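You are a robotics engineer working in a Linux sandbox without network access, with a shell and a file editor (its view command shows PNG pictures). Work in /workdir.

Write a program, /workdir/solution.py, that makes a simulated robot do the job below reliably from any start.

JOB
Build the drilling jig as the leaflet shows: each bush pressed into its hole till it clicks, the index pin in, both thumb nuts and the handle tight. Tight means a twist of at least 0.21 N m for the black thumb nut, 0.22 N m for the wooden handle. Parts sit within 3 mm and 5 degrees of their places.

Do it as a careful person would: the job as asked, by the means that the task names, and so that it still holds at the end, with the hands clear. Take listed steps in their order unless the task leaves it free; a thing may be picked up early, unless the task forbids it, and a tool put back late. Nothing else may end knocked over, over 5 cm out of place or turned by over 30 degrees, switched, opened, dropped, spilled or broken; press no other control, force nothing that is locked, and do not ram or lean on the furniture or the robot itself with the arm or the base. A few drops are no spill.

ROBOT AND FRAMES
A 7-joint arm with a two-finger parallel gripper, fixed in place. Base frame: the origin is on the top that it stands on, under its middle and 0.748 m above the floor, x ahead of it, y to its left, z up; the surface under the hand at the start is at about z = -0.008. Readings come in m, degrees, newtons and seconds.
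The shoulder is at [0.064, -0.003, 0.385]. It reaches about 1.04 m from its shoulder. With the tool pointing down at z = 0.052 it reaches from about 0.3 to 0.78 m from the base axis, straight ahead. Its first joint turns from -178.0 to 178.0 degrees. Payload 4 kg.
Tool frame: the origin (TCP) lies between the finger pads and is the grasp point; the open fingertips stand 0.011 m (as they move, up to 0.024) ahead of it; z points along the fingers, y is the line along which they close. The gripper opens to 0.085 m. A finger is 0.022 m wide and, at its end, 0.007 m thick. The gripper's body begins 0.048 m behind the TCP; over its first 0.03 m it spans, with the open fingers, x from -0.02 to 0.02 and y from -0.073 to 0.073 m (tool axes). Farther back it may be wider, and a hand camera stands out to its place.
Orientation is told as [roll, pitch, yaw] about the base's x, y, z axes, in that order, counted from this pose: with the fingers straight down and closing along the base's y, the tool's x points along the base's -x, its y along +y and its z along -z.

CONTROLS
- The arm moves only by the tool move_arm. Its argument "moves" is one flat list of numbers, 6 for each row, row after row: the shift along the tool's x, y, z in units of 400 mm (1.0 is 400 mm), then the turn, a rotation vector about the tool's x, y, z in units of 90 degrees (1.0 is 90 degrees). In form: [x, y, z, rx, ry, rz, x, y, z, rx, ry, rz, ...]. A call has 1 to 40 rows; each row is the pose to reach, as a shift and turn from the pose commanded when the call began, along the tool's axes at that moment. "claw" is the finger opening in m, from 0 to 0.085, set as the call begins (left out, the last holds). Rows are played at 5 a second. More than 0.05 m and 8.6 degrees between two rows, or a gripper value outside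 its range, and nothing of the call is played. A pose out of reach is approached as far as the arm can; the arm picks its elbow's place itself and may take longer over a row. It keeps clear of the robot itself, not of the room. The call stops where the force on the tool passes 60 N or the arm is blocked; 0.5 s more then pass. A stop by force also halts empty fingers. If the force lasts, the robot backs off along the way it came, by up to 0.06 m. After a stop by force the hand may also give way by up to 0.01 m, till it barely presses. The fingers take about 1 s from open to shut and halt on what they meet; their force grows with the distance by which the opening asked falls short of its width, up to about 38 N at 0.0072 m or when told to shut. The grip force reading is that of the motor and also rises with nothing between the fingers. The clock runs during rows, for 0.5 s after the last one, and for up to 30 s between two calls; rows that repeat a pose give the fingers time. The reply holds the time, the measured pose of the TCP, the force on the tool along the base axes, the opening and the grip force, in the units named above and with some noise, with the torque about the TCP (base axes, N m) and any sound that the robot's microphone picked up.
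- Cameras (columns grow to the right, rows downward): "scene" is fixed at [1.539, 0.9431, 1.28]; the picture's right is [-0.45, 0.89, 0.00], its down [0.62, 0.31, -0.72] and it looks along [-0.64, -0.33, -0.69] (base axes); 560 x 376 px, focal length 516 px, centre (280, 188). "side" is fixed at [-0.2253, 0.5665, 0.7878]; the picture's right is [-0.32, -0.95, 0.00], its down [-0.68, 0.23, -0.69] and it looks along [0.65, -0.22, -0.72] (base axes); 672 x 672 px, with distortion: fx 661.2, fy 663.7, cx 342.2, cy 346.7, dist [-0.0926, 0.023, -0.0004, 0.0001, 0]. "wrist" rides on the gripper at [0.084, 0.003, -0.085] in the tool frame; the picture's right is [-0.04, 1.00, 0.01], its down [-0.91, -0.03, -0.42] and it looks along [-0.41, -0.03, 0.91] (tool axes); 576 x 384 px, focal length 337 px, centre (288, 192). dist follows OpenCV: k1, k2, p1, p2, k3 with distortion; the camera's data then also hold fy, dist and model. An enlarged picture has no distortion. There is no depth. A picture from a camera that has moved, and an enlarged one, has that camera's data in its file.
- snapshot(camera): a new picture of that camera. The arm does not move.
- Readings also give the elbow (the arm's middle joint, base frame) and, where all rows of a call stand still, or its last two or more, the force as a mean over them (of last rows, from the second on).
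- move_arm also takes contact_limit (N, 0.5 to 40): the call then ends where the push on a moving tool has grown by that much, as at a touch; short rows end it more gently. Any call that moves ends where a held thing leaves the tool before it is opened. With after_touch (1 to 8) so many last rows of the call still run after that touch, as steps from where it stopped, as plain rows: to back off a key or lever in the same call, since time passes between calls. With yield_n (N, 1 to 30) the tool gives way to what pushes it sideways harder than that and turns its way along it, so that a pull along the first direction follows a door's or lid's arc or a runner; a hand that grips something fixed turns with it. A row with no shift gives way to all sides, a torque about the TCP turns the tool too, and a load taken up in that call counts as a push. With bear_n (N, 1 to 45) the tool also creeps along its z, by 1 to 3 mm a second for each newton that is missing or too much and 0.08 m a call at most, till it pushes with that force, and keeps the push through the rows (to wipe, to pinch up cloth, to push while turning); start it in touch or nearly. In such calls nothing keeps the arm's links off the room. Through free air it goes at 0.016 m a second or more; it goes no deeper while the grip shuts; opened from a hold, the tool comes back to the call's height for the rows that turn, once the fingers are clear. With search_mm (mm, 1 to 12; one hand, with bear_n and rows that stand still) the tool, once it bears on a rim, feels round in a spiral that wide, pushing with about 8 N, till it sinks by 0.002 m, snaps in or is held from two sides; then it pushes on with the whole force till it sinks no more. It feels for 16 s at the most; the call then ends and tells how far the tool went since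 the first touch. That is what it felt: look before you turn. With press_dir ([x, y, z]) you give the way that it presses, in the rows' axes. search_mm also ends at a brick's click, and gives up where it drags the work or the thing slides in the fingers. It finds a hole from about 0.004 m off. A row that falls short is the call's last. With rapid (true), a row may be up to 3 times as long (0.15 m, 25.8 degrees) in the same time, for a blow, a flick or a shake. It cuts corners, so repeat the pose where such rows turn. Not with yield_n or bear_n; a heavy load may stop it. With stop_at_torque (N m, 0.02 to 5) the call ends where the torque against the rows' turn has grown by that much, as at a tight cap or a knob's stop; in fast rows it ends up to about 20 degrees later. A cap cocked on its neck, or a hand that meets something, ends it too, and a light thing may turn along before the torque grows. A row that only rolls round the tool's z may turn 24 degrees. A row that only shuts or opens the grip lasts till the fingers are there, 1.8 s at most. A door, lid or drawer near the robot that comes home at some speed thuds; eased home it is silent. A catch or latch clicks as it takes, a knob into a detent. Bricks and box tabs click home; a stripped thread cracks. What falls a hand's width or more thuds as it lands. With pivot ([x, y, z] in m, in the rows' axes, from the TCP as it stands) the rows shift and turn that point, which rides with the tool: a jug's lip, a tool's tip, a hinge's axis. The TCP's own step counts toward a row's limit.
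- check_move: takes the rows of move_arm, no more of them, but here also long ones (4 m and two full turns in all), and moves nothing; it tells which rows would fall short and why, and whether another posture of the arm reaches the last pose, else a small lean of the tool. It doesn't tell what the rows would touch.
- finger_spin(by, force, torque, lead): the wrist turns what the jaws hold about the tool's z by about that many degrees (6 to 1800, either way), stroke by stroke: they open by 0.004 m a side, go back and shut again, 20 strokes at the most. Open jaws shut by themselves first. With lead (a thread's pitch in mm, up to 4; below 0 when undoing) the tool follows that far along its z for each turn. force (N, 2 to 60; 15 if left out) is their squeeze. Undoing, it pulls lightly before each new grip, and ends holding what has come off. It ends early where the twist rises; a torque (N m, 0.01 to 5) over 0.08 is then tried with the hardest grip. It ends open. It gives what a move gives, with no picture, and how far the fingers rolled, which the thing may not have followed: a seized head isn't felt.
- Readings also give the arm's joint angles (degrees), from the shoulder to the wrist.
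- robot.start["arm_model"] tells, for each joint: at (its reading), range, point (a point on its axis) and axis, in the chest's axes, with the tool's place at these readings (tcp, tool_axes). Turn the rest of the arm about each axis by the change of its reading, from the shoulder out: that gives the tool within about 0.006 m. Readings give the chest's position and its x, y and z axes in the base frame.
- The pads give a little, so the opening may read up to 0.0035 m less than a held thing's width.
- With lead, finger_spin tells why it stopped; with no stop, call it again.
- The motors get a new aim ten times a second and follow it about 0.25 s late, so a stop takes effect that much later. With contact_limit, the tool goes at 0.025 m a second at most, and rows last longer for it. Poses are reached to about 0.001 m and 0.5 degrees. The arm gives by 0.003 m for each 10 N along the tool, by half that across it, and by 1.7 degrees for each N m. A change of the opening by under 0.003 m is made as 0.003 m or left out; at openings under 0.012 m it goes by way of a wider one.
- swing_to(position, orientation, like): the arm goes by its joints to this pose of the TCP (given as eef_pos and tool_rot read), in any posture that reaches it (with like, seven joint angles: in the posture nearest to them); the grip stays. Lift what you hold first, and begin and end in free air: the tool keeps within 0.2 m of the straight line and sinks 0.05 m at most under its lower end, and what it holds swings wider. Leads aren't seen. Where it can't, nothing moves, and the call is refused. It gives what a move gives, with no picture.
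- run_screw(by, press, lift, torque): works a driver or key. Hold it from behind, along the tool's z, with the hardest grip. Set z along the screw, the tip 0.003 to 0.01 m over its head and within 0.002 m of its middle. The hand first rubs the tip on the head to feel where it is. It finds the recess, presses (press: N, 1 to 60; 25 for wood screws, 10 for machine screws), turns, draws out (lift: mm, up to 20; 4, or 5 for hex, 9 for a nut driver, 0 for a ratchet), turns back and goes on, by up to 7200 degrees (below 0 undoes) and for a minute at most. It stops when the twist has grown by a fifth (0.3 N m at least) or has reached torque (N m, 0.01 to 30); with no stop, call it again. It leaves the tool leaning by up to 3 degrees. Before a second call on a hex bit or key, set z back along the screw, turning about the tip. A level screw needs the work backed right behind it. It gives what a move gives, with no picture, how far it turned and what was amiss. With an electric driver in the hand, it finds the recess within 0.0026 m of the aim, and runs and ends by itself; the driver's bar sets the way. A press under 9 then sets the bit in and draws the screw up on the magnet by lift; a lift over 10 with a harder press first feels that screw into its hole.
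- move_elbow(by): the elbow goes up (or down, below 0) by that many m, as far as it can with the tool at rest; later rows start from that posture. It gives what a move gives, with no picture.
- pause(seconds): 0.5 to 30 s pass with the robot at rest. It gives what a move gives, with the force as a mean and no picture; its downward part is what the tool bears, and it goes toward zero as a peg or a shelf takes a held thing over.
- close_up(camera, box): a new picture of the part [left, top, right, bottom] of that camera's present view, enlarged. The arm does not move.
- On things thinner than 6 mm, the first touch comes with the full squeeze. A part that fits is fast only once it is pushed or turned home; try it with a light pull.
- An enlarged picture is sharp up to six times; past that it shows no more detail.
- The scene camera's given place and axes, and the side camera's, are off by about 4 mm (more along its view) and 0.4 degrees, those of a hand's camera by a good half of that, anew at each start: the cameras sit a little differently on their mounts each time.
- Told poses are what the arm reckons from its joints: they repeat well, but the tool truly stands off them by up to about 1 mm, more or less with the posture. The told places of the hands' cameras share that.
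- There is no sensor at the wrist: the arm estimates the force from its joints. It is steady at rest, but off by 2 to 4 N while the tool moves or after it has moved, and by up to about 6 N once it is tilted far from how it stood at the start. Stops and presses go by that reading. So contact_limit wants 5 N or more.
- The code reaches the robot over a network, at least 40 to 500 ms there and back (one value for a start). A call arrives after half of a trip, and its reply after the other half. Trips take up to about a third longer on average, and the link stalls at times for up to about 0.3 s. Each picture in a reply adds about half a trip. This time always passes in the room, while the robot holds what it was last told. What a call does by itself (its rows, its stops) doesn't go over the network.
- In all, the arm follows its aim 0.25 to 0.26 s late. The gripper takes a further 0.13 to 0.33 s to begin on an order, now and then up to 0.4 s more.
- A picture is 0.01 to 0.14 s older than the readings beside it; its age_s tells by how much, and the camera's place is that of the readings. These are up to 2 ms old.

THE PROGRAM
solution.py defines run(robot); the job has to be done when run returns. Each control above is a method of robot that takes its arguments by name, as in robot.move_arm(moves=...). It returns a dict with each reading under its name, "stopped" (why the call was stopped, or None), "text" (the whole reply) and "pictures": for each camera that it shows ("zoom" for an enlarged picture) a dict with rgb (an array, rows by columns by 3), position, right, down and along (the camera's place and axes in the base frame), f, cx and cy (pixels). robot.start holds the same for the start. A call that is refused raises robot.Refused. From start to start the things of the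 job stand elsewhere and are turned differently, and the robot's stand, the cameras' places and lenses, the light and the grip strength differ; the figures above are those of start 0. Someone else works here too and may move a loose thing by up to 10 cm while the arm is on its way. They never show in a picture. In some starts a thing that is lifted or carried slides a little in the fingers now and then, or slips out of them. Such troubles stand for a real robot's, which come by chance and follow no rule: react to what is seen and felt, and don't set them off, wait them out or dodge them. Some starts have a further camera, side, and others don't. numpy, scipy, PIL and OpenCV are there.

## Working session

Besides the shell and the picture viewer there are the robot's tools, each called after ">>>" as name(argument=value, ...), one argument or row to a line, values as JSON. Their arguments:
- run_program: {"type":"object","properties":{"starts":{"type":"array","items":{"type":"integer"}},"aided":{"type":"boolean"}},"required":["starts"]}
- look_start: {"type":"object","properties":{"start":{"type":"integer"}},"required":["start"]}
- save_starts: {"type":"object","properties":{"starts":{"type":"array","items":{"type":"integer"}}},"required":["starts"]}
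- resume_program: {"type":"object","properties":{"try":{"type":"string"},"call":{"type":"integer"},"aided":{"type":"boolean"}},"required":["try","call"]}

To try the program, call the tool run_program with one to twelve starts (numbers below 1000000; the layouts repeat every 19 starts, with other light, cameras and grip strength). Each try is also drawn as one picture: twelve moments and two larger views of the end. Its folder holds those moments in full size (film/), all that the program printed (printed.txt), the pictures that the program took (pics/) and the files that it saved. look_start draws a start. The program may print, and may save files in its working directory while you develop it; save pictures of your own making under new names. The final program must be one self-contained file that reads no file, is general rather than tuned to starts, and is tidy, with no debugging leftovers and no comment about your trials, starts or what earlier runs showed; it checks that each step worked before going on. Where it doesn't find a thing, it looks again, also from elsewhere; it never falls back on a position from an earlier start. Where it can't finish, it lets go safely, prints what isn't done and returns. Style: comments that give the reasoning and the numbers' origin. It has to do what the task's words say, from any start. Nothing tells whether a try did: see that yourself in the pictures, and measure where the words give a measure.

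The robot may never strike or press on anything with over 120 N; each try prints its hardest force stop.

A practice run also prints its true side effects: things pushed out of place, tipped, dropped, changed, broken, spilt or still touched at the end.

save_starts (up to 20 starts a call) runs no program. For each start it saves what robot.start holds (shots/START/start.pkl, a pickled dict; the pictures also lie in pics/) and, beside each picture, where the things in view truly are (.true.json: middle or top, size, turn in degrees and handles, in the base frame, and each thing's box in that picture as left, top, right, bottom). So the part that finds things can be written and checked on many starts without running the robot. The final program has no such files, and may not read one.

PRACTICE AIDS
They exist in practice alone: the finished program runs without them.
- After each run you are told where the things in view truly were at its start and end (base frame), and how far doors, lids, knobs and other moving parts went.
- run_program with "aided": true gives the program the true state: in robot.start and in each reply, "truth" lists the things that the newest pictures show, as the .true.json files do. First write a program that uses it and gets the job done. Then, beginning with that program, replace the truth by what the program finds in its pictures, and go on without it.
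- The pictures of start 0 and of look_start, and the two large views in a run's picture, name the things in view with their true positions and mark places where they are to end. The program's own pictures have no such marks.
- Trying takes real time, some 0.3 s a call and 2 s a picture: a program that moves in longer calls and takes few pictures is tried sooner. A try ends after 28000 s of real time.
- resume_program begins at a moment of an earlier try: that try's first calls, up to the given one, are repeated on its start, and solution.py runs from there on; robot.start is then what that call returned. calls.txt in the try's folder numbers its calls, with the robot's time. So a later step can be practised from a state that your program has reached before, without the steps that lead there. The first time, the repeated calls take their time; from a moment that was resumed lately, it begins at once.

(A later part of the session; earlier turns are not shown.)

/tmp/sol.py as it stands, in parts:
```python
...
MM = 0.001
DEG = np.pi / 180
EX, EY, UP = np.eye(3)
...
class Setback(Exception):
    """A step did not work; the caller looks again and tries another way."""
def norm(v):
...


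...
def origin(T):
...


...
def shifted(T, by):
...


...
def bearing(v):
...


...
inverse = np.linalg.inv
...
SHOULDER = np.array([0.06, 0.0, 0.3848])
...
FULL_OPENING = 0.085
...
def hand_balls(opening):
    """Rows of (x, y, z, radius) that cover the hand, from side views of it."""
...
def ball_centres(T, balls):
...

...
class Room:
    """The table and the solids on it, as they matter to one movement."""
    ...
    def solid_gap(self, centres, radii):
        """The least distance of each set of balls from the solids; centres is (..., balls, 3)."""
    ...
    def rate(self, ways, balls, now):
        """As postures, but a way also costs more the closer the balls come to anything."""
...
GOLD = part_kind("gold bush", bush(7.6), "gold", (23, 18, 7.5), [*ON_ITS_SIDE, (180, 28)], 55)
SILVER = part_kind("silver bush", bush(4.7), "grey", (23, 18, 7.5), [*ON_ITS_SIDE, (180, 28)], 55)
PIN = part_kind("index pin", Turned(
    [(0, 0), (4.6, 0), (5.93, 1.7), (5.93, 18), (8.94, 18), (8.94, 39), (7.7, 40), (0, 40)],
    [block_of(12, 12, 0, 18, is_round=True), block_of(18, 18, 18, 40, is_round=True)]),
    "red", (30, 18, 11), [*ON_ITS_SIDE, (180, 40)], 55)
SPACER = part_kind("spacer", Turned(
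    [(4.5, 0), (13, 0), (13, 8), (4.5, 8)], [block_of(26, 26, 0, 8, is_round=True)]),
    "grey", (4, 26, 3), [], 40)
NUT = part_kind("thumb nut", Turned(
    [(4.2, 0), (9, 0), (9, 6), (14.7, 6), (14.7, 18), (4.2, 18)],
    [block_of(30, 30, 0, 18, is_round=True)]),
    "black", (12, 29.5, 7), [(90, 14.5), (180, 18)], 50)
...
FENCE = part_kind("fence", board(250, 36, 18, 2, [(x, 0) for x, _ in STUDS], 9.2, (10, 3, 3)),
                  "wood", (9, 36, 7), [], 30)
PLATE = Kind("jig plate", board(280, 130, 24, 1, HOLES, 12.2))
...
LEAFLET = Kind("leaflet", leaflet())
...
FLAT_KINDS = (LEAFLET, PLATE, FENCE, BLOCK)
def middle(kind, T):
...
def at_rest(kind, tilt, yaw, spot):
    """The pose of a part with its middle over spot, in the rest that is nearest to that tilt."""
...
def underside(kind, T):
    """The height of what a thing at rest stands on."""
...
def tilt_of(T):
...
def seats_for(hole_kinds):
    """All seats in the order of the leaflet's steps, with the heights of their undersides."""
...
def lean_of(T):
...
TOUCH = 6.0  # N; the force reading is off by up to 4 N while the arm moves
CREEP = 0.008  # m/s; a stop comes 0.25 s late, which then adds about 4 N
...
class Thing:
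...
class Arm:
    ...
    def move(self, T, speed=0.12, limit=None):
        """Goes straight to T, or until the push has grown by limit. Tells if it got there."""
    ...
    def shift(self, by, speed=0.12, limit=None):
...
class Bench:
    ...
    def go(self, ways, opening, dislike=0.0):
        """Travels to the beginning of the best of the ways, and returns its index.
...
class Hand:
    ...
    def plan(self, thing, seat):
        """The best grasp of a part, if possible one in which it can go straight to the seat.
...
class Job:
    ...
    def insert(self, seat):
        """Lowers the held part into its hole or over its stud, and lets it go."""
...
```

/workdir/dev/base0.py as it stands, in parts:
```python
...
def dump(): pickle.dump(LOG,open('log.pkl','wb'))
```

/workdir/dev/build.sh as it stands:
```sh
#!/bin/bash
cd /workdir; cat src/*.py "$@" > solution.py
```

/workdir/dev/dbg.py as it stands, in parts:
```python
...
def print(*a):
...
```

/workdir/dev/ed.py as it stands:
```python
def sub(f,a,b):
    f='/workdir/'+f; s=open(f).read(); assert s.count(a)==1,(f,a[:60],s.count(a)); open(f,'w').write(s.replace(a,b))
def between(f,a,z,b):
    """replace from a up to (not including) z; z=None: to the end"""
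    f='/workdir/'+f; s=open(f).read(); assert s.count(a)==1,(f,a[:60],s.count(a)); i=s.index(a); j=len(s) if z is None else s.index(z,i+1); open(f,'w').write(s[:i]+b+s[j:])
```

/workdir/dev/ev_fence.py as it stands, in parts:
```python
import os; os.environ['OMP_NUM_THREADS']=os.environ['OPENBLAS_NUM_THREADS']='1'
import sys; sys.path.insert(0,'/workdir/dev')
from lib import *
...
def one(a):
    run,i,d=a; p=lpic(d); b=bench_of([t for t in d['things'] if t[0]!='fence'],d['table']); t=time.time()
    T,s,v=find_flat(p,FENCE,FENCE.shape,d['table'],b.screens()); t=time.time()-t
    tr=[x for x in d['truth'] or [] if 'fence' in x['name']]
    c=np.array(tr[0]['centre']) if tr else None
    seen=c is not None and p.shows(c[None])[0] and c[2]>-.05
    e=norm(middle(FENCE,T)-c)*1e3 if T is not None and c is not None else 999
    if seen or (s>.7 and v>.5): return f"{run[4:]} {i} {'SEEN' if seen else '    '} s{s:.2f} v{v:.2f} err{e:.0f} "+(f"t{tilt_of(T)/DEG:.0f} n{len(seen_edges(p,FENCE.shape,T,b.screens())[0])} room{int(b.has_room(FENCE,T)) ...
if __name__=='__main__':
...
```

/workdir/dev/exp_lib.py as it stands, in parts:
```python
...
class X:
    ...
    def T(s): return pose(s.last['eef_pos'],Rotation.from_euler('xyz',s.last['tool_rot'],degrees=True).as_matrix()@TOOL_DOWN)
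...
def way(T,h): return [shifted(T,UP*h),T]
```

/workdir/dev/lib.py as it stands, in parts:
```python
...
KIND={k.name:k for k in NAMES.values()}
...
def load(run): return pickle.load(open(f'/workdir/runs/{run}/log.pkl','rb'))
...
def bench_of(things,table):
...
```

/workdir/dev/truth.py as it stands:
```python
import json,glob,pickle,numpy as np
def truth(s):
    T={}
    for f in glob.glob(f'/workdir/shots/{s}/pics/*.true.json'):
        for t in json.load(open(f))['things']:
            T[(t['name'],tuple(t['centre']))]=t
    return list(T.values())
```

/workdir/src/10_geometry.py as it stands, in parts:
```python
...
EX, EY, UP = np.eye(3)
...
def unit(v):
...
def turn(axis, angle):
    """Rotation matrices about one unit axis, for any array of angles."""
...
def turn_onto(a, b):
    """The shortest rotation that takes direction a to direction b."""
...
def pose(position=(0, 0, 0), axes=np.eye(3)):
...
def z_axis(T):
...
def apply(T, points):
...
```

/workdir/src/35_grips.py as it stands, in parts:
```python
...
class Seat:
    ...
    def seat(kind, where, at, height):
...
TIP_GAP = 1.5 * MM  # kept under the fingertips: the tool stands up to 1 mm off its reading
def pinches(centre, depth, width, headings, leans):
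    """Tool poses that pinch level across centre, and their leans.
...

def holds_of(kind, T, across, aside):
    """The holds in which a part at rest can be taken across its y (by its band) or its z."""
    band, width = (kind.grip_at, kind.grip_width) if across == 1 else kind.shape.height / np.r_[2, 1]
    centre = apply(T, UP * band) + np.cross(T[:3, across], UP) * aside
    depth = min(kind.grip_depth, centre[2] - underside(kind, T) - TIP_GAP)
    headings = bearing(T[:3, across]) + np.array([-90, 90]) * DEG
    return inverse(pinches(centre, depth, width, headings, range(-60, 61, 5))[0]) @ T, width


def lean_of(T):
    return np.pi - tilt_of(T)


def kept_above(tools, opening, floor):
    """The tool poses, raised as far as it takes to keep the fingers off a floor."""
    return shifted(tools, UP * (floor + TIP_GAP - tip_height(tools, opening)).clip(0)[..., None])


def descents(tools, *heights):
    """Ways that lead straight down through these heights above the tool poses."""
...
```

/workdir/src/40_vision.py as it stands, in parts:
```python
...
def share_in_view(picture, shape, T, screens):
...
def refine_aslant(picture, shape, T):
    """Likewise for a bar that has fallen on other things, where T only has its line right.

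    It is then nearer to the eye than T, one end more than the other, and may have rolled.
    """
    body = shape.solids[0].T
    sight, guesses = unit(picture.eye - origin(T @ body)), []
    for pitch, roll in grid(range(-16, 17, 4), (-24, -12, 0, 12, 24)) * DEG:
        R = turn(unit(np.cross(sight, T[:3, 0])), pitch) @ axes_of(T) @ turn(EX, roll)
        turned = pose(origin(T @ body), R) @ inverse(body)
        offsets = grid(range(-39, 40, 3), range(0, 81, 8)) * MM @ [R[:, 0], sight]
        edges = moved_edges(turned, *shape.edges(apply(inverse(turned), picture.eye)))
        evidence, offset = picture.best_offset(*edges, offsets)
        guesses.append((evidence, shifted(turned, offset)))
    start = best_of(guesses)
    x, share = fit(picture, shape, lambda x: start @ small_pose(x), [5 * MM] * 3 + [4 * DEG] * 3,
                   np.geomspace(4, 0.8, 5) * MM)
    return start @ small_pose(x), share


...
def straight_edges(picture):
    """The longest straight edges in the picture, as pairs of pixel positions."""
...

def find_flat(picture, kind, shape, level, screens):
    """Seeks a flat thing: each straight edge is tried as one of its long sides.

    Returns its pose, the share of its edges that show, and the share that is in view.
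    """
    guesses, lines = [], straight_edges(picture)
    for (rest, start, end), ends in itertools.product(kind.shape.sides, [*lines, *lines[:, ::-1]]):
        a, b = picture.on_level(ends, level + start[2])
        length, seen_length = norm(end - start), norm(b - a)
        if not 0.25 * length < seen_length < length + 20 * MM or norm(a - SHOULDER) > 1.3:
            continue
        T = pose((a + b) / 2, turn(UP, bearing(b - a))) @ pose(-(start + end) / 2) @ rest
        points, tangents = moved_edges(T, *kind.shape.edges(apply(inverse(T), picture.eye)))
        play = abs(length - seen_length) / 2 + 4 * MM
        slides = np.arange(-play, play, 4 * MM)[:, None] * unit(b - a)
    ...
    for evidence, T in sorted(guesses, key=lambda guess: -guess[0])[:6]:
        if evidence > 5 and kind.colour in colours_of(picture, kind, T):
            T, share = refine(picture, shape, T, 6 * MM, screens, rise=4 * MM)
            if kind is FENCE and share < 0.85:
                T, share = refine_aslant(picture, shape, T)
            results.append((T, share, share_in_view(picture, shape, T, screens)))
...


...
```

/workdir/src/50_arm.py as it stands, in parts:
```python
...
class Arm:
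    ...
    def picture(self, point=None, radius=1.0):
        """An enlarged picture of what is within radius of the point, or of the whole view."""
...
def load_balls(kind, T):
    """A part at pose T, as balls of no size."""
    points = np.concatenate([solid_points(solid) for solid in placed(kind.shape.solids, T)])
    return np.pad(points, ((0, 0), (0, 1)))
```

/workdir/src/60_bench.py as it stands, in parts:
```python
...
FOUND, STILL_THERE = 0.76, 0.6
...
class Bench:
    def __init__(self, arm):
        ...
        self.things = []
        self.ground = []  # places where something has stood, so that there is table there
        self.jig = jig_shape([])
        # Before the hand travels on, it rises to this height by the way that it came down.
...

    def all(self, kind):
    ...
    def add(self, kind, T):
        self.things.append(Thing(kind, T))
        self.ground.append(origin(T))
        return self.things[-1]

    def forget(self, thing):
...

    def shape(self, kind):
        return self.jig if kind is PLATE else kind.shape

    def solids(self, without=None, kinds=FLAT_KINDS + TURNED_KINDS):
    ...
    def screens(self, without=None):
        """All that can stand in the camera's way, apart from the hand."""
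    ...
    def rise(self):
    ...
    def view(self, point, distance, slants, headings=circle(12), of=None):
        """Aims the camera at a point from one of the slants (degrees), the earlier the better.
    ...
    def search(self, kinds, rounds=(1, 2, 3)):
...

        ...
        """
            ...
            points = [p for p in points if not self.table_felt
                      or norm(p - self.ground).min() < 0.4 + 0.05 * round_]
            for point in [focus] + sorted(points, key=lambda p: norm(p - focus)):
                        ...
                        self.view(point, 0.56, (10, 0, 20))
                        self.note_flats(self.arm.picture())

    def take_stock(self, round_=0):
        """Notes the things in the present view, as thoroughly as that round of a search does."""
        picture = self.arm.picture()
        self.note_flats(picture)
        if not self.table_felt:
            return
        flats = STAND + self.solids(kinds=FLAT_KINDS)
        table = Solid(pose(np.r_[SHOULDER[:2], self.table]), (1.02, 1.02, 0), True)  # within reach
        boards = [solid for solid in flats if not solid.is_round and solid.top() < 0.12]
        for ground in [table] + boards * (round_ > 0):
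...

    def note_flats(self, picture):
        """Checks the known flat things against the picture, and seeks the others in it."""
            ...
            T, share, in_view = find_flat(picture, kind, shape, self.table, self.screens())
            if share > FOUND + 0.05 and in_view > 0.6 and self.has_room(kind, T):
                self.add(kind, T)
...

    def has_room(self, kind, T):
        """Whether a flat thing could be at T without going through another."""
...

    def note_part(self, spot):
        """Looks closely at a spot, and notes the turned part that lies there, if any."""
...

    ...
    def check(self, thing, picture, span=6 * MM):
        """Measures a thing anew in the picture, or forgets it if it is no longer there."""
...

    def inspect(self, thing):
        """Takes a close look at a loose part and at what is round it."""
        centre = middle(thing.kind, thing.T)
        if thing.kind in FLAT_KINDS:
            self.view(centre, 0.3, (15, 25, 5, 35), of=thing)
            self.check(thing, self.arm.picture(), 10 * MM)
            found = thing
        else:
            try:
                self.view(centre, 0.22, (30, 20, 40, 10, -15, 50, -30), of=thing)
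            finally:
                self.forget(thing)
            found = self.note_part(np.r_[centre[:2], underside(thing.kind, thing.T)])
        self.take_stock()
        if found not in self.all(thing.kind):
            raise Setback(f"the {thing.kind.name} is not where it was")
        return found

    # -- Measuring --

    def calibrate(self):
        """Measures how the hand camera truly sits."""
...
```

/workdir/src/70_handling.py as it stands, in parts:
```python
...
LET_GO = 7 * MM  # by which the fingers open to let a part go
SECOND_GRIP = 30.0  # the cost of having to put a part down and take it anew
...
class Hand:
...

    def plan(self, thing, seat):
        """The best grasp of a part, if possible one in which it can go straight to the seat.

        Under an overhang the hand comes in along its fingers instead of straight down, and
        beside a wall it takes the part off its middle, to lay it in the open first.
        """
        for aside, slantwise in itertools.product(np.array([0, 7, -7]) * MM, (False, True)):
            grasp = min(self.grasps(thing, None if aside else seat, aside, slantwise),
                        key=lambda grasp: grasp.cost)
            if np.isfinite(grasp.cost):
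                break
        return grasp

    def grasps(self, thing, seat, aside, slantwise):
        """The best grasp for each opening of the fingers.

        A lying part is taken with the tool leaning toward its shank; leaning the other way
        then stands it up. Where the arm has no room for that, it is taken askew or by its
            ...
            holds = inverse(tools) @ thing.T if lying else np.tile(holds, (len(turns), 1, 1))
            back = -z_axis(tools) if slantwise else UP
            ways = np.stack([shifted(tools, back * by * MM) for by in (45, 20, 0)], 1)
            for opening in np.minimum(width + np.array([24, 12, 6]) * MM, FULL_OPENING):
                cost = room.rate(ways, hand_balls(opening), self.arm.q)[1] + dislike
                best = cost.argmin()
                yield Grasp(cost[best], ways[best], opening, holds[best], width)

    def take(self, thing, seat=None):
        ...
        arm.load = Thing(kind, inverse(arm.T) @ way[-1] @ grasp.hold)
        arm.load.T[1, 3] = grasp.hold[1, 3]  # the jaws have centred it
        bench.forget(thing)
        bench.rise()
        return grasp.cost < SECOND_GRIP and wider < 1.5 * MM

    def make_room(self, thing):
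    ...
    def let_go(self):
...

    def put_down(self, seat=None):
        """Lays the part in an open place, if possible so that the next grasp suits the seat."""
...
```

```bash
cd /workdir && python - <<'E'
import sys; sys.path.insert(0,'/workdir/dev')
from ed import *
sub('src/40_vision.py','''        if not 0.25 * length < seen_length < length + 20 * MM or norm(a - SHOULDER) > 1.3:
''','''        if not 0.25 < seen_length / length < longest or norm(a - SHOULDER) > 1.3:
''')
sub('src/40_vision.py','''    guesses, lines = [], straight_edges(picture)
''','''    guesses, lines = [], straight_edges(picture)
    longest = 1.3 if kind is FENCE else 1.12  # on top of other things it looks longer
''')
sub('src/40_vision.py','''            if kind is FENCE and share < 0.85:
''','''            if kind is FENCE and (share < 0.85 or goes_through(kind, T, screens)):
''')
sub('src/40_vision.py','''        if evidence > 5 and kind''','''        if evidence > 3 and kind''')
sub('src/50_arm.py','''    return np.pad(points, ((0, 0), (0, 1)))
''','''    return np.pad(points, ((0, 0), (0, 1)))


def goes_through(kind, T, solids):
    """Whether a thing at T is deeper in one of the solids than an error of sight explains."""
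    return Room(0, solids).solid_gap(load_balls(kind, T)[:, :3], 0) < -6 * MM
''')
between('src/60_bench.py','    def has_room','    def note_part','''    def is_likely(self, kind, T):
        """Whether a flat thing can be at T. Wood far from the plate belongs to the furniture."""
        near = any(norm(origin(plate.T - T)) < 0.5 for plate in self.all(PLATE))
        return kind is LEAFLET or ((near or kind is PLATE)
                                   and not goes_through(kind, T, self.solids(kinds=FLAT_KINDS)))

''')
sub('src/60_bench.py','self.has_room(kind, T)','self.is_likely(kind, T)')
sub('src/60_bench.py','''        self.ground = []  # places where something has stood, so that there is table there
''','''        self.emptied = []  # places from which a part was taken
''')
sub('src/60_bench.py','''        self.ground.append(origin(T))
''','')
sub('src/60_bench.py','''    def shape(self, kind):
''','''    def ground(self):
        """Places that are known to be on the table."""
        return np.array(self.emptied + [origin(thing.T) for thing in self.things])

    def shape(self, kind):
''')
sub('src/60_bench.py','norm(p - self.ground).min()','norm(p - self.ground()).min()')
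between('src/60_bench.py','    def inspect','    # -- Measuring','''    def inspect(self, thing):
        """Takes a close look at a loose thing and at what is round it, and returns it as seen."""
        kind, centre = thing.kind, middle(thing.kind, thing.T)
        if kind in FLAT_KINDS:
            self.view(centre, 0.3, (15, 25, 5, 35), of=thing)
            with suppress(Setback):
                self.check(thing, self.arm.picture(), 10 * MM)
            self.take_stock()
            found = next(iter(self.all(kind)), None)
        else:
            try:
                self.view(centre, 0.22, (30, 20, 40, 10, -15, 50, -30), of=thing)
            finally:
                self.forget(thing)
            found = self.note_part(np.r_[centre[:2], underside(kind, thing.T)])
            self.take_stock()
        if found not in self.all(kind):
            raise Setback(f"the {kind.name} is not where it was")
        return found

''')
sub('src/70_handling.py','''        bench.forget(thing)
        bench.rise()
''','''        bench.forget(thing)
        bench.emptied.append(origin(thing.T))
        bench.rise()
''')
sub('dev/ev_fence.py','b.has_room(FENCE,T)','b.is_likely(FENCE,T)')
sub('dev/ev_fence.py',"if seen or (s>.7 and v>.5)","if (seen and (e>12 or s<.81)) or (not seen and s>.8 and v>.6 and e>12 and b.is_likely(FENCE,T))")
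E
grep -n "ground" src/*.py dev/dbg.py dev/t_job.py | grep -v "40_vision"
python dev/ev_fence.py 016_start1 016_start8 016_start16 | paste - -; cat dev/plan_view.py | head -30
```

```text
src/60_bench.py:44:    def ground(self):
src/60_bench.py:134:                      or norm(p - self.ground()).min() < 0.4 + 0.05 * round_]
src/60_bench.py:156:        for ground in [table] + boards * (round_ > 0):
src/60_bench.py:158:                     if solid.top() > ground.top() + 1 * MM]
src/60_bench.py:159:            spots = [spot for spot, salience in find_spots(picture, ground.top(), known)
src/60_bench.py:160:                     if salience > 3 - 0.4 * round_ and ground.distance(spot) < 1 * MM]
src/60_bench.py:244:            self.view(origin(arm.T) * [1, 1, 0], 0.56, (10, 0, 20))  # for another background
src/70_handling.py:160:        spots = bench.rng.dirichlet(np.full(len(bench.ground), 2 / len(bench.ground)), 400) @ bench.ground
91	start1 35 SEEN s0.72 v1.00 err23 t94 n186 room1 true t90 2.0s
start1 36 SEEN s0.92 v1.00 err21 t91 n92 room0 true t90 1.7s	start1 39 SEEN s0.94 v0.98 err14 t88 n90 room1 true t90 1.9s
start8 32 SEEN s0.00 v0.00 err999  true t1 0.4s	start8 33 SEEN s0.79 v0.94 err13 t90 n144 room0 true t1 1.8s
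start8 37 SEEN s0.70 v0.97 err37 t90 n60 room0 true t12 1.1s	start8 38 SEEN s0.70 v0.87 err20 t90 n54 room0 true t12 1.0s
start8 42 SEEN s0.58 v0.63 err51 t90 n39 room0 true t12 1.1s	start16 4 SEEN s0.90 v0.80 err37 t7 n148 room0 true t0 1.9s
start16 42 SEEN s0.79 v0.71 err11 t88 n120 room0 true t0 1.2s	start16 51 SEEN s0.79 v0.54 err342 t92 n76 room0 true t0 1.9s
import sys; sys.path.insert(0,'/workdir/dev')
from truth import *
from mont import mont
import cv2
col={'jig':(90,90,90),'red':(0,0,255),'bee':(60,130,200),'alu':(200,150,150),'gol':(0,190,220),'sil':(150,150,150),'bla':(0,0,0),'woo':(30,90,160),'dri':(100,180,220),'lea':(0,160,0)}
def pv(s):
    im=np.full((400,330,3),255,np.uint8)
    P=lambda x,y:(int(80+x*220),int(200-y*220))
    for r in (.25,.72): cv2.circle(im,P(.06,0),int(r*220),(220,200,200),1)
    cv2.circle(im,P(0,0),22,(0,0,0),1)
    for t in truth(s):
        a=np.radians(t['yaw']);R=np.array([[np.cos(a),-np.sin(a)],[np.sin(a),np.cos(a)]])
        c=np.array([[1,1],[1,-1],[-1,-1],[-1,1]])*np.array(t['size'][:2])/2@R.T+t['centre'][:2]
        k=t['name'][:3]
        pts=np.array([P(*p) for p in c])
        cv2.polylines(im,[pts],True,col[k],2) if k in('jig','lea','dri') else cv2.fillPoly(im,[pts],col[k])
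        if k=='jig':
            for x in(-.09,0,.09): cv2.circle(im,P(*(R@[x,.03]+t['centre'][:2])),2,(0,0,0),-1)
    cv2.putText(im,f'{s} ({s%19})',(5,20),0,.6,(0,0,0),2)
    cv2.rectangle(im,(0,0),(329,399),(0,0,0))
    return im
if __name__=='__main__':
    mont([pv(int(s)) for s in sys.argv[1:]],'/workdir/view/a.png',6)
```

```bash
cd /workdir && python - <<'E'
import sys; sys.path.insert(0,'/workdir/dev')
from ed import *
sub('src/40_vision.py','''        if not 0.25 < seen_length / length < longest or norm(a - SHOULDER) > 1.3:
''','''        if not 0.25 * length < seen_length < length + 20 * MM or norm(a - SHOULDER) > 1.3:
''')
sub('src/40_vision.py','''    longest = 1.3 if kind is FENCE else 1.12  # on top of other things it looks longer
''','')
sub('src/40_vision.py','''            if kind is FENCE and (share < 0.85 or goes_through(kind, T, screens)):
''','''            if aslant:
''')
sub('src/40_vision.py','''        if evidence > 3 and kind''','''        if evidence > 5 and kind''')
sub('src/40_vision.py','def find_flat(picture, kind, shape, level, screens):','def find_flat(picture, kind, shape, level, screens, aslant):')
sub('src/40_vision.py','range(0, 81, 8))','range(-24, 25, 8))')
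sub('src/40_vision.py','''where T only has its line right.

    It is then nearer to the eye than T, one end more than the other, and may have rolled.
    """''','''and so may slope and roll."""''')
between('src/60_bench.py','    def note_flats','    def note_part','''    def note_flats(self, picture, on_top=False):
        """Checks the known flat things against the picture, and seeks the others in it."""
        for kind in FLAT_KINDS:
            shape, known = self.shape(kind), next(iter(self.all(kind)), None)
            if known and share_in_view(picture, shape, known.T, self.screens(known)) < 0.55:
                continue
            if known:
                with suppress(Setback):
                    self.check(known, picture, 10 * MM)
                    continue
            may_have_fallen = on_top and self.table_felt and kind is FENCE
            for height in (0, 20 * MM, 45 * MM) if may_have_fallen else (0,):
                T, share, in_view = find_flat(picture, kind, shape, self.table + height,
                                              self.screens(), aslant=height > 0)
                if share > FOUND + 0.05 and in_view > 0.6 and self.can_be_at(kind, T):
                    self.add(kind, T)
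                    break
            if known and not self.all(LEAFLET) and kind is LEAFLET:
                self.things.append(known)  # it hardly shows edge on, and is too tall to forget

    def can_be_at(self, kind, T):
        """A flat thing goes through no other, and wood far from the plate is furniture."""
        room = Room(self.table, self.solids(kinds=FLAT_KINDS))
        clear = room.solid_gap(load_balls(kind, T)[:, :3], 0) > -8 * MM
        near = kind is PLATE or any(norm(origin(plate.T - T)) < 0.5 for plate in self.all(PLATE))
        return kind is LEAFLET or clear and near

''')
between('src/50_arm.py','def goes_through',None,'')
sub('src/60_bench.py','''                        self.note_flats(self.arm.picture())
''','''                        self.note_flats(self.arm.picture(), on_top=round_ > 0)
''')
sub('src/60_bench.py','''            with suppress(Setback):
                self.check(thing, self.arm.picture(), 10 * MM)
            self.take_stock()
''','''            picture = self.arm.picture()
            try:
                self.check(thing, picture, 10 * MM)
            except Setback:
                self.note_flats(picture, on_top=True)
            self.take_stock()
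''')
between('dev/ev_fence.py','    T,s,v=find_flat','    tr=[x',"""    for h in (0,.02,.045):
        T,s,v=find_flat(p,FENCE,FENCE.shape,d['table']+h,b.screens(),h>0)
        if s>.81 and v>.6 and b.can_be_at(FENCE,T): break
    t=time.time()-t
""")
s=open('dev/ev_fence.py').read().replace('is_likely','can_be_at'); open('dev/ev_fence.py','w').write(s)
E
tail -5 src/50_arm.py | cat -A | tail -5
python dev/ev_fence.py 016_start1 016_start8 016_start16 | paste - -
```

```text
    """A part at pose T, as balls of no size."""$
    points = np.concatenate([solid_points(solid) for solid in placed(kind.shape.solids, T)])$
    return np.pad(points, ((0, 0), (0, 1)))$
$
$
91	start1 1 SEEN s0.87 v1.00 err18 t15 n186 room0 true t0 2.3s
start1 36 SEEN s0.92 v1.00 err20 t89 n92 room0 true t90 3.3s	start1 39 SEEN s0.93 v0.99 err13 t88 n91 room1 true t90 1.8s
start8 1 SEEN s0.73 v1.00 err22 t6 n155 room0 true t0 2.3s	start8 41 SEEN s0.96 v0.68 err14 t10 n114 room1 true t12 1.9s
start8 42 SEEN s0.00 v0.00 err999  true t12 0.8s	start16 1 SEEN s0.00 v0.00 err999  true t0 1.1s
start16 3 SEEN s0.83 v1.00 err24 t8 n131 room0 true t0 3.3s	start16 4 SEEN s0.91 v0.80 err38 t7 n148 room0 true t0 2.8s
start16 6 SEEN s0.77 v0.69 err44 t26 n128 room0 true t0 2.4s	start16 8 SEEN s0.84 v0.71 err50 t15 n120 room0 true t0 3.3s
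start16 10 SEEN s0.81 v0.95 err23 t6 n177 room0 true t0 3.0s	
```

```bash
cd /workdir && cat >> dev/lib.py <<'E'
_layout=layout
def layout(s):
    """with the flat things that the truth lacks taken from the run logs"""
    th,table=_layout(s); f='/workdir/dev/extra.pkl'
    for name,T,tb in (pickle.load(open(f,'rb')).get(s%19,[]) if os.path.exists(f) else []):
        if not any(t.kind.name==name for t in th): th.append(Thing(KIND[name],shifted(T,UP*(table-tb))))
    return th,table
E
cat > dev/mk_extra.py <<'E'
import sys; sys.path.insert(0,'/workdir/dev')
from lib import *
X={}
for r in sorted(os.listdir('/workdir/runs')):
    if r<'013' or not os.path.exists(f'/workdir/runs/{r}/log.pkl'): continue
    s=int(r.split('start')[1])
    if s>18: continue
    L=load(r)['pics']; d=next((d for d in L if d['who']=='take'),None)
    if d: X[s]=[(t[0],t[1],d['table']) for t in d['things'] if t[0] in('leaflet','drilled block')]
pickle.dump(X,open('/workdir/dev/extra.pkl','wb')); print({k:[t[0][:3] for t in v] for k,v in X.items()})
E
python dev/mk_extra.py; cat > /tmp/d.py <<'E'
import sys; sys.path.insert(0,'/workdir/dev')
from lib import *
for s in range(19):
    th,table=layout(s); L=[t for t in th if t.kind is LEAFLET]; F=[t for t in th if t.kind is FENCE][0]
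    if not L: continue
    X=inverse(L[0].T)@F.T; b=bench_of(th,table); h=Hand(b); seat=seats_for([PIN,GOLD,GOLD]+[SILVER]*4+[GOLD])[8]
    b.things=[t for t in b.things if t.kind not in(GOLD,SILVER,PIN)]
    g=h.plan(F,seat)
    print(s,(origin(X)*1e3).round(),round(bearing(X[:,0])/DEG),'gap',round(Room(table,b.solids(F)).solid_gap(load_balls(FENCE,F.T)[:,:3],0)*1e3),'r',round(norm((origin(F.T)-SHOULDER)[:2]),2),'cost',round(g.cost,1),round((g.opening-g.width)*1e3),round(lean_of(g.way[-1])/DEG))
E
python /tmp/d.py
```

```text
{0: ['lea', 'dri'], 1: ['dri', 'lea'], 13: ['lea', 'dri'], 4: ['lea', 'dri'], 11: ['lea', 'dri'], 12: ['lea', 'dri'], 14: ['lea', 'dri'], 2: ['lea', 'dri'], 3: ['lea', 'dri'], 5: ['lea', 'dri'], 6: ['dri', 'lea'], 7: ['lea', 'dri'], 16: ['lea', 'dri'], 8: ['dri', 'lea'], 9: ['dri', 'lea']}
0 [ 24. -83.   0.] 0 gap 16 r 0.42 cost 4.7 6 5
1 [175. -74.   0.] 3 gap 25 r 0.54 cost 2.7 24 5
2 [ 90. -56.  -2.] 5 gap 25 r 0.58 cost 3.2 24 5
3 [ 44. -81.   0.] 179 gap 16 r 0.38 cost 4.8 6 5
4 [-14. -55.   0.] -5 gap 17 r 0.57 cost 4.0 12 10
5 [ -15. -103.    0.] -178 gap 48 r 0.4 cost 2.7 24 5
6 [ 82. -83.  -2.] -4 gap 31 r 0.45 cost 3.5 12 5
7 [ 13. -62.   0.] 0 gap 25 r 0.39 cost 4.2 12 5
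8 [-227.  -99.   -3.] 7 gap 35 r 0.29 cost 3.1 24 10
9 [ 80. -38.  -2.] 2 gap 16 r 0.55 cost inf 24 60
11 [ 54. -62.   0.] 2 gap 30 r 0.4 cost 2.9 24 5
12 [-70. -47.   0.] 5 gap 17 r 0.45 cost 3.4 24 5
13 [-47. -45.   0.] 178 gap 18 r 0.4 cost 4.5 12 10
14 [ 35. -62.   0.] 9 gap 20 r 0.4 cost 2.7 24 5
15 [ 71. -58.   0.] 1 gap 30 r 0.54 cost 2.7 24 5
16 [  -9. -114.    0.] 0 gap 26 r 0.4 cost 2.9 24 5
18 [ -1. -47.   0.] 175 gap 17 r 0.48 cost 3.2 24 5
```

```bash
cd /workdir && python - <<'E'
import sys; sys.path.insert(0,'/workdir/dev')
from ed import *
between('src/35_grips.py','def holds_of','def lean_of','''def holds_of(kind, T, across, aside):
    """The tool poses that take a part at rest across its y (by its band) or its z, and the width."""
    height = kind.shape.height
    band, width = (kind.grip_at, kind.grip_width) if across == 1 else (height / 2, height)
    centre = apply(T, UP * band) + np.cross(T[:3, across], UP) * aside
    depth = min(kind.grip_depth, centre[2] - underside(kind, T) - TIP_GAP)
    headings = bearing(T[:3, across]) + np.array([-90, 90]) * DEG
    return inverse(pinches(centre, depth, width, headings, range(-60, 61, 5))[0]) @ T, width


def squared(kind, hold):
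    """The hold once the pads have turned a flat-sided part square to them."""
    band, side = apply(hold, UP * kind.grip_at), hold[:3, 1]
    return pose(band * [1, 0, 1], turn_onto(side, EY * np.sign(side[1]))) @ pose(-band) @ hold


'''.replace("The tool poses that take a part at rest across its y (by its band) or its z, and the width.","The holds in which a part at rest can be taken across its y (by its band) or its z."))
between('src/70_handling.py','    def plan','        """The best grasp for each','''    def plan(self, thing, seat):
        """The best grasp of a part, if possible one in which it can go straight to the seat.

        Under an overhang the hand comes in along its fingers instead of straight down. Beside
        a wall it takes the part off its middle, to lay it in the open first, or stands off so
        that one finger sweeps the part toward the other.
        """
        offsets = np.array([(0, 0), (7, 0), (-7, 0), (0, 12), (0, -12), (0, 20), (0, -20)]) * MM
        for (aside, sweep), slantwise in itertools.product(offsets, (False, True)):
            grasp = min(self.grasps(thing, None if aside else seat, aside, sweep, slantwise),
                        key=lambda grasp: grasp.cost)
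            if np.isfinite(grasp.cost):
                break
        return grasp

    def grasps(self, thing, seat, aside, sweep, slantwise):
''')
sub('src/70_handling.py','''            back = -z_axis(tools) if slantwise else UP
            ways = np.stack([shifted(tools, back * by * MM) for by in (45, 20, 0)], 1)
            for opening in np.minimum(width + np.array([24, 12, 6]) * MM, FULL_OPENING):
''','''            back = -z_axis(tools) if slantwise else UP
            ways = np.stack([shifted(tools, back * by * MM) for by in (45, 20, 0)], 1)
            ways = ways @ pose(EY * sweep)
            for play in np.array([24, 12, 6]) * MM:
                opening = min(width + 2 * abs(sweep) + play, FULL_OPENING)
''')
sub('src/70_handling.py','''        arm.load.T[1, 3] = grasp.hold[1, 3]  # the jaws have centred it
''','''        arm.load.T[1, 3] = grasp.hold[1, 3]  # the jaws have centred it
        if kind is FENCE:
            arm.load.T = squared(kind, arm.load.T)
''')
between('src/70_handling.py','    def put_down',None,'''    def open_rests(self, kind):
        """Poses in which a part can rest in open places on the table, and what is against each."""
        bench, room, ground = self.bench, self.bench.room(), self.bench.ground()
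        spots = bench.rng.dirichlet(np.full(len(ground), 2 / len(ground)), 400) @ ground
        spots[:, 2] = bench.table
        off_best_reach = (np.abs(norm((spots - SHOULDER)[:, :2]) - 0.52) - 0.08).clip(0)
        merit = room.solid_gap(spots[:, None], 0.1) - off_best_reach
        tilts = {SPACER: [0], FENCE: [0], NUT: [0, np.pi / 2]}.get(kind, [np.pi / 2])
        rests = np.array([at_rest(kind, tilt, yaw, spot) @ pose(axes=turn(UP, flip))
                          for spot in spots[np.argsort(-merit)[[0, 3, 7, 13, 22, 40]]]
                          for tilt in tilts for yaw in circle(12) for flip in circle(2)])
        gap = room.solid_gap(ball_centres(rests, load_balls(kind, pose())), 0)
        crowding = np.where(gap > 2 * MM, 20 * np.exp(-np.abs(gap) / (8 * MM)), np.inf)
        head_outward = (z_axis(rests) * unit(origin(rests) - SHOULDER)).sum(1)
        return rests, crowding + 3 * tilt_of(rests) + 2 * head_outward

    def put_down(self, seat=None):
        """Lays the part in an open place, if possible so that the next grasp suits the seat."""
        arm, bench, kind = self.arm, self.bench, self.arm.load.kind
        rests, dislike = self.open_rests(kind)
        opening = min(arm.width + LET_GO, FULL_OPENING)
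        # Where the hand cannot lean far enough, the part is set down aslant and tips the rest.
        for aslant in np.array([0, -10, 10, -20, 20, -35, 35, -50, 50, -90, 90]) * DEG:
            parts = rests @ pose(axes=turn(EX if kind is FENCE else EY, aslant))
            lowest = ball_centres(parts, load_balls(kind, pose()))[..., 2].min(1, keepdims=True)
            parts = shifted(parts, UP * (bench.table - lowest) * (aslant != 0))
            tools = kept_above(parts @ inverse(arm.load.T), opening, bench.table + 0.5 * MM)
            ways = descents(tools, 45 * MM, 0)
            cost = bench.room().rate(ways, hand_balls(opening), arm.q)[1] + dislike
            if np.isfinite(cost).any():
                break
        choices = np.argsort(cost)[:np.isfinite(cost).sum().clip(1, 8)]
        best = next((k for k in choices if not seat
                     or self.plan(Thing(kind, rests[k]), seat).cost < SECOND_GRIP), choices[0])
        bench.go(ways[[best]], opening, cost[best])
        if (arm.move(shifted(tools[best], UP * 8 * MM), 0.02, TOUCH)
                and arm.move(shifted(tools[best], -UP * 10 * MM), CREEP, TOUCH)):
            raise Setback(f"the {kind.name} did not meet the table")
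        arm.shift(UP * 1.5 * MM)  # so that the fingers do not spring down as they open
        self.let_go()
        bench.things.insert(0, Thing(kind, rests[best]))  # first, so that it is taken next


''')
E
grep -n "def turn_onto" -A8 src/10_geometry.py; python /tmp/d.py | sed -n '8,11p'; grep -n "put_down" -B1 -A6 dev/t_job.py | head -60; grep -h -A3 "put_down" runs/014_start*/log.txt | head -40
```

```text
39:def turn_onto(a, b):
40-    """The shortest rotation that takes direction a to direction b."""
41-    axis = np.cross(a, b)
42-    return turn(unit(axis), np.arctan2(norm(axis), np.dot(a, b)))
43-
44-
45-def pose(position=(0, 0, 0), axes=np.eye(3)):
46-    position = np.asarray(position, float)
47-    T = np.zeros(np.broadcast_shapes(position.shape[:-1], axes.shape[:-2]) + (4, 4))
7 [ 13. -62.   0.] 0 gap 25 r 0.39 cost 4.2 12 5
8 [-227.  -99.   -3.] 7 gap 35 r 0.29 cost 3.1 24 10
9 [ 80. -38.  -2.] 2 gap 16 r 0.55 cost 3.8 36 5
11 [ 54. -62.   0.] 2 gap 30 r 0.4 cost 2.9 24 5
1-for n in('inspect','feel_table','search'): trace(Bench,n,n!='search',(lambda r:False) if n=='search' else None)
2:for n in('take','put_down','make_room'): trace(Hand,n)
3-for n in('assemble','insert','feel','press','tighten','bring_within_reach','check_upright'): trace(Job,n)
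4-trace(Hand,'plan',False)
5-def _delta(name,k):
6-    f=G[name]
7-    def g(*a):
8-        r=f(*a); d=Rotation.from_matrix(axes_of(r[0])@axes_of(a[k]).T).as_rotvec()/DEG
  374.4 #203   put_down(the silver bush in hole 4)
  374.4 #203    plan(<silver bush [668.5  87.9   3.3] t90.0 y180.0>, the silver bush in hole 4) = grasp 11.6 lean 40 o42 w18 hold [12.5  0.  34.1] t130.0 y-180.0 [0.3s]
  374.4 #203    ROUTE 2 maxz 0.13 off 0.1 len 0.42 direct 0.33 dq 77
  383.3 #206       . move_arm {'contact_limit': 6.0} [648.8  87.7  30.6] F [-2.9, 0.1, 0.8] Tz 0.08 w 0.0181  
--
  559.0 #301   put_down(the silver bush in hole 5)
  559.0 #301    plan(<silver bush [600.2 -34.2   3.3] t90.0 y180.0>, the silver bush in hole 5) = grasp 11.2 lean 45 o42 w18 hold [10.6  0.  35.2] t135.0 y-180.0 [0.3s]
  559.0 #301    ROUTE 3 maxz 0.11 off 0.05 len 0.44 direct 0.34 dq 73
  569.9 #306       . move_arm {'contact_limit': 6.0} [582.2 -34.4  30.6] F [-1.7, -1.1, 1.1] Tz 0.04 w 0.0181  
--
  764.2 #417   put_down(the silver bush in hole 7)
  764.2 #417    plan(<silver bush [664.5  81.1   3.3] t90.0 y-150.0>, the silver bush in hole 7) = grasp 11.4 lean 40 o42 w18 hold [-12.5   0.   34.1] t130.0 y-0.0 [0.2s]
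  764.2 #417    ROUTE 3 maxz 0.11 off 0.04 len 0.17 direct 0.03 dq 126
  778.1 #422       . move_arm {'contact_limit': 6.0} [637.6  65.5  30.4] F [-1.9, -0.5, 0.3] Tz 0.05 w 0.0181  
--
 1538.0 #791   put_down(the thumb nut on the right stud)
 1538.0 #791    plan(<thumb nut [498.6 -87.7  -5.7] t0.0 y60.0>, the thumb nut on the right stud) = grasp 1.0 lean 0 o54 w30 hold [ 0.  -0.  28.6] t180.0 y-180.0 [0.6s]
 1538.0 #791    ROUTE 2 maxz 0.12 off 0.03 len 0.33 direct 0.32 dq 37
 1546.3 #794       . move_arm {'contact_limit': 6.0} [498.7 -87.5  29.8] F [-1.1, -1.1, -0.5] Tz -0.08 w 0.0296  
--
   99.1 #59    put_down(the gold bush in hole 2)
   99.1 #59     plan(<gold bush [ 395.  -484.9    7.1] t90.0 y120.0>, the gold bush in hole 2) = grasp 10.8 lean 45 o42 w18 hold [10.6 -0.  35.2] t135.0 y180.0 [0.3s]
   99.1 #59     ROUTE 2 maxz 0.17 off 0.06 len 0.52 direct 0.45 dq 57
  108.0 #62        . move_arm {'contact_limit': 6.0} [ 381.7 -475.4   32.5] F [0.6, -0.2, -0.7] Tz 0.23 w 0.0281  
--
  219.9 #137   put_down(the gold bush in hole 3)
  219.9 #137    plan(<gold bush [ 401.9 -500.4    7.1] t90.0 y120.0>, the gold bush in hole 3) = grasp 11.1 lean 45 o42 w18 hold [10.6 -0.  35.2] t135.0 y180.0 [0.3s]
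  219.9 #137    ROUTE 2 maxz 0.16 off 0.1 len 0.53 direct 0.41 dq 126
  232.4 #141       . move_arm {'contact_limit': 6.0} [ 385.5 -472.8   32.6] F [4.5, 0.9, -2.1] Tz -0.35 w 0.0203  
--
  402.2 #247   put_down(the silver bush in hole 4)
  402.2 #247    plan(<silver bush [ 378.5 -510.5    7.1] t90.0 y120.0>, the silver bush in hole 4) = grasp 10.8 lean 45 o42 w18 hold [10.6 -0.  35.2] t135.0 y180.0 [0.3s]
  402.2 #247    ROUTE 2 maxz 0.12 off 0.04 len 0.44 direct 0.41 dq 66
  410.1 #250       . move_arm {'contact_limit': 6.0} [ 377.4 -493.6   33.9] F [0.6, 1.1, 1.7] Tz 0.07 w 0.0281  
--
  508.4 #316   put_down(the silver bush in hole 5)
  508.4 #316    plan(<silver bush [ 357.8 -557.5    7.1] t90.0 y120.0>, the silver bush in hole 5) = grasp 10.9 lean 40 o42 w18 hold [12.5 -0.  34.1] t130.0 y180.0 [0.2s]
  508.4 #316    ROUTE 2 maxz 0.11 off 0.1 len 0.59 direct 0.53 dq 76
  516.8 #319       . move_arm {'contact_limit': 6.0} [ 344.8 -548.7   33.5] F [1.3, -0.3, -0.8] Tz 0.12 w 0.0281  
--
```

```bash
cd /workdir && cat dev/dbg.py dev/t_job.py dev/lg.sh dev/judge.py
```

```text
# ======== debug hooks ========
import pickle, time, functools, traceback, io
np.set_printoptions(suppress=True, linewidth=220, precision=2)
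PICS=[]; DEPTH=[0]; CALLS=[0]; NOW=[0.]; EVENTS=[]
def brief(v):
    if isinstance(v,Kind): return v.name
    if isinstance(v,Thing): return f'<{v.kind.name} {brief(v.T)}>'
    if isinstance(v,Picture): return f'pic{getattr(v,"no","?")}'
    if isinstance(v,np.ndarray):
        if v.shape==(4,4):
            t=tilt_of(v)/DEG
            return f'{np.round(origin(v)*1000,1)} t{t:.1f} y{bearing(v[:,0] if t<20 or t>160 else v[:,2])/DEG:.1f}'
        if v.shape==(3,): return str(np.round(v*1000,1))
        if v.shape==(7,): return str(np.round(v/DEG))
        return f'arr{v.shape}'
    if isinstance(v,(float,np.floating)): return f'{v:.4g}'
    if isinstance(v,(tuple,list)):
        if v and isinstance(v[0],Solid): return '-'
        if v is TURNED_KINDS: return 'all'
        return '('+', '.join(brief(x) for x in v[:9])+')'
    if isinstance(v,dict): return '{'+', '.join(f'{brief(k)}:{brief(x)}' for k,x in v.items())+'}'
    if isinstance(v,(str,int,bool,np.bool_,type(None))): return str(v)
    return getattr(v,'name',type(v).__name__)
LOGF=io.StringIO()
def say(*a): _print(f'{NOW[0]:7.1f} #{CALLS[0]:<4d}'+' '*DEPTH[0],*a,file=LOGF)
import builtins; _print=builtins.print
SAID=[]
def print(*a):
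    if SAID.count(a)<2: _print(f'#{CALLS[0]}',*[str(x).replace('Trying again: ','')[:700 if 'File' in str(x) else 70] for x in a])
    SAID.append(a); say('PRINT',*a)
def trace(owner,name,enter=True,when=None):
    f=owner[name] if isinstance(owner,dict) else getattr(owner,name)
    @functools.wraps(f)
    def g(*a,**k):
        sig=name+'('+', '.join([brief(x) for x in a[0 if isinstance(owner,dict) else 1:]]+[f'{n}={brief(x)}' for n,x in k.items()])+')'
        if enter: say(sig)
        DEPTH[0]+=1; t=time.process_time()
        try: r=f(*a,**k)
        except Setback as e:
            DEPTH[0]-=1; say('!!',name if enter else sig,e); raise
        DEPTH[0]-=1
        if (not enter or r is not None) and (when is None or when(r)): say('=' if enter else sig+' =',brief(r),f'[{time.process_time()-t:.1f}s]')
        return r
    if isinstance(owner,dict): owner[name]=g
    else: setattr(owner,name,g)
STD=('t','eef_pos','tool_rot','contact_force','ft_torque','gripper_width','grip_force','stopped','text','pictures','truth','joint angles','elbow','chest position','chest axes','arm_model',"joints allow a turn about the tool's z of",'mean force')
class Proxy:
    def __init__(s,r): s._r=r; s.start=r.start; s.Refused=r.Refused; s.truth=None
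    def __getattr__(s,n):
        def f(**k):
            if time.time()-T0>LIMIT: raise TimeoutError('debug time cap')
            try: r=getattr(s._r,n)(**k)
            except s.Refused as e: say('REFUSED',n,e,'from',brief(BENCH[0].arm.q),'to',np.round(k.get('like',0))); raise
            CALLS[0]+=1; NOW[0]=r.get('t',NOW[0]); s.truth=r.get('truth')
            extra={a:b for a,b in r.items() if a not in STD and not a.startswith('stopped')}
            if 'eef_pos' in r and (r['stopped'] or extra or 'contact_limit' in k or VERBOSE or n=='finger_spin' or norm(np.array(r['contact_force']))>9):
                say('   .',n,{a:b for a,b in k.items() if a not in('moves','position','orientation','like')},np.array(r['eef_pos'])*1000,'F',r['contact_force'],'Tz',r['ft_torque'][2],'w',r['gripper_width'],(r['stopped'] or '')[:70],extra or '')
            return r
        return f
VERBOSE=False; T0=time.time(); LIMIT=2700
_picture=Arm.picture
def _pic(self,point=None,radius=1.0):
    p=_picture(self,point,radius); p.no=len(PICS)
    who=traceback.extract_stack(limit=2)[0].name
    PICS.append(dict(jpg=cv2.imencode('.png',p.rgb.astype(np.uint8))[1],T=p.T,f=p.f,centre=p.centre,tool=self.T,q=self.q,width=self.width,point=point,who=who,call=CALLS[0],truth=self.robot.truth,
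        load=self.load and (self.load.kind.name,self.load.T),things=[(t.kind.name,t.T.copy()) for t in BENCH[0].things],table=BENCH[0].table,err=self.camera_error))
    return p
Arm.picture=_pic
BENCH=[None]
_binit=Bench.__init__
def _bi(self,arm): _binit(self,arm); BENCH[0]=self
Bench.__init__=_bi
G=globals()
for n in('calibrate','read_leaflet','view'): trace(Bench,n)
trace(G,'identify',False); trace(G,'find_flat',False,lambda r:r[1]>.6)
def guarded(body):
    def run(robot):
        t=time.time()
        try: body(Proxy(robot))
        except TimeoutError: print('TIME CAP')
        except Exception: print(traceback.format_exc()[-700:])
        finally:
            b=BENCH[0]; e=b.arm.camera_error
            say('camera error',origin(e)*1000,Rotation.from_matrix(axes_of(e)).as_rotvec()/DEG,'table',b.table*1000)
            for th in b.things: say('  ',th.kind.name,brief(middle(th.kind,th.T)),brief(th.T))
            print('real',round(time.time()-t),'cpu',round(time.process_time()),'pics',len(PICS)); open('log.txt','w').write(LOGF.getvalue())
            pickle.dump(dict(pics=PICS,things=[(t.kind.name,t.T) for t in b.things],err=e,table=b.table),open('log.pkl','wb'))
    return run
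for n in('inspect','feel_table','search'): trace(Bench,n,n!='search',(lambda r:False) if n=='search' else None)
for n in('take','put_down','make_room'): trace(Hand,n)
for n in('assemble','insert','feel','press','tighten','bring_within_reach','check_upright'): trace(Job,n)
trace(Hand,'plan',False)
def _delta(name,k):
    f=G[name]
    def g(*a):
        r=f(*a); d=Rotation.from_matrix(axes_of(r[0])@axes_of(a[k]).T).as_rotvec()/DEG
        say(name,brief(a[0]),type(a[1]).__name__[:4],'d',(origin(r[0])-origin(a[k]))*1e3,d if k==3 else round(d[2],2),f'share {r[1]:.2f}'); return r
    G[name]=g
_delta('track',2); _delta('track_in_hand',3)
_brief=brief
def brief(v): return f'grasp {v.cost:.1f} lean {lean_of(v.way[-1])/DEG:.0f} o{v.opening*1e3:.0f} w{v.width*1e3:.0f} hold {_brief(v.hold)}' if isinstance(v,Grasp) else _brief(v)
_lg=Hand.let_go
SEAT=[None]
_aim=Job.aim
def _aim2(self,seat): SEAT[:]=[self,seat]; return _aim(self,seat)
Job.aim=_aim2
def _letgo(self):
    P=self.bench.all(PLATE)
    if P and self.arm.load and traceback.extract_stack(limit=2)[0].name=='insert':
        seat=SEAT[1]; X=self.arm.T@self.arm.load.T; d=origin(X)-origin(P[0].T@seat.T); y=self.arm.T[:3,1]
        say('LETGO',seat.kind.name,'along,across,up',np.array([d@np.cross(y,UP),d@y,d[2]])*1e3,'cam slant',round(lean_of(self.arm.T@self.arm.told_mount)/DEG),'F',np.array([self.arm.force@np.cross(y,UP),self.arm.force@y]))
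    _lg(self)
Hand.let_go=_letgo
_route=Room.route
def _rt(self,start,goal,*a):
    r=_route(self,start,goal,*a)
    if r and BENCH[0].arm.load:
        st=[start,*r]; P=origin(forward(np.concatenate([np.linspace(a,b,20) for a,b in zip(st,st[1:])]))[0]); d=unit((P[-1]-P[0])*[1,1,0])
        say('ROUTE',len(r),'maxz',round(P[:,2].max(),2),'off',round(np.abs((P-P[0])@np.cross(d,UP)).max(),2),'len',round(norm(np.diff(P,axis=0)).sum(),2),'direct',round(norm(P[-1]-P[0]),2),'dq',round(sum(np.abs(b-a).max() for a,b in zip(st,st[1:]))/DEG))
    return r
Room.route=_rt
run=guarded(run)
#!/bin/bash
# lg.sh run lo hi [exclude regex]
awk -F'#' -v lo=$2 -v hi=$3 '{split($2,a," "); if (a[1]>=lo && a[1]<=hi) print}' /workdir/runs/$1/log.txt | grep -Ev "${4:-ZZZ}" | sed -e 's/the force on the tool changed.*aske/force/' -e "s/{'contact_limit': 6.0}/L/" -e 's/  */ /g' | grep -v "!! \(assemble\|take\|insert\|inspect\)" | cut -c1-190
"""judge.py run-number: summary of each try from its own log"""
import sys,glob,re
for d in sorted(glob.glob(f'/workdir/runs/{sys.argv[1]}_*'),key=lambda s:int(s.split('start')[1])):
    try: L=open(d+'/log.txt').read()
    except Exception: print(d,'no log'); continue
    P=re.findall(r'#(\d+) +PRINT (.*)',L)
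    print(d.split('/')[-1],'|',' | '.join(f"#{n} {t.replace('Trying again: ','').replace('the ','')[:48]}" for n,t in P[:7]+P[7:][-3:]))
```

```bash
cd /workdir && python - <<'E'
import sys; sys.path.insert(0,'/workdir/dev')
from ed import *
sub('src/70_handling.py','''        arm.shift(UP * 1.5 * MM)  # so that the fingers do not spring down as they open
''','')
E
dev/build.sh dev/dbg.py dev/t_job.py && python -c "import ast;ast.parse(open('solution.py').read())" && python dev/ev_plan.py 9 8 16
```

```text
9 [6s] go31/0@0.38 go30/0@0.42 go31/10@0.31 si12/45 si12/50 si31/0@0.47 si31/15@0.28 in3/5 fe4/5 sp3/0 sp3/0 th1/5 th1/10 ha30/5@0.70
8 [6s] go11/45 go14/35/o12 go11/45 si12/45 si31/0@0.57 si11/45 si11/45 in3/5 fe3/10 sp6/30 sp3/0 th1/0 th1/5 ha32/25@0.79
16 [5s] go11/45 go31/0/o12@0.41 go32/20@0.24 si12/50 si31/0@0.51 si12/40/o12 si11/35 in4/5 fe3/5 sp3/0 sp3/0 th1/5 th4/25 ha31/0@0.67
```

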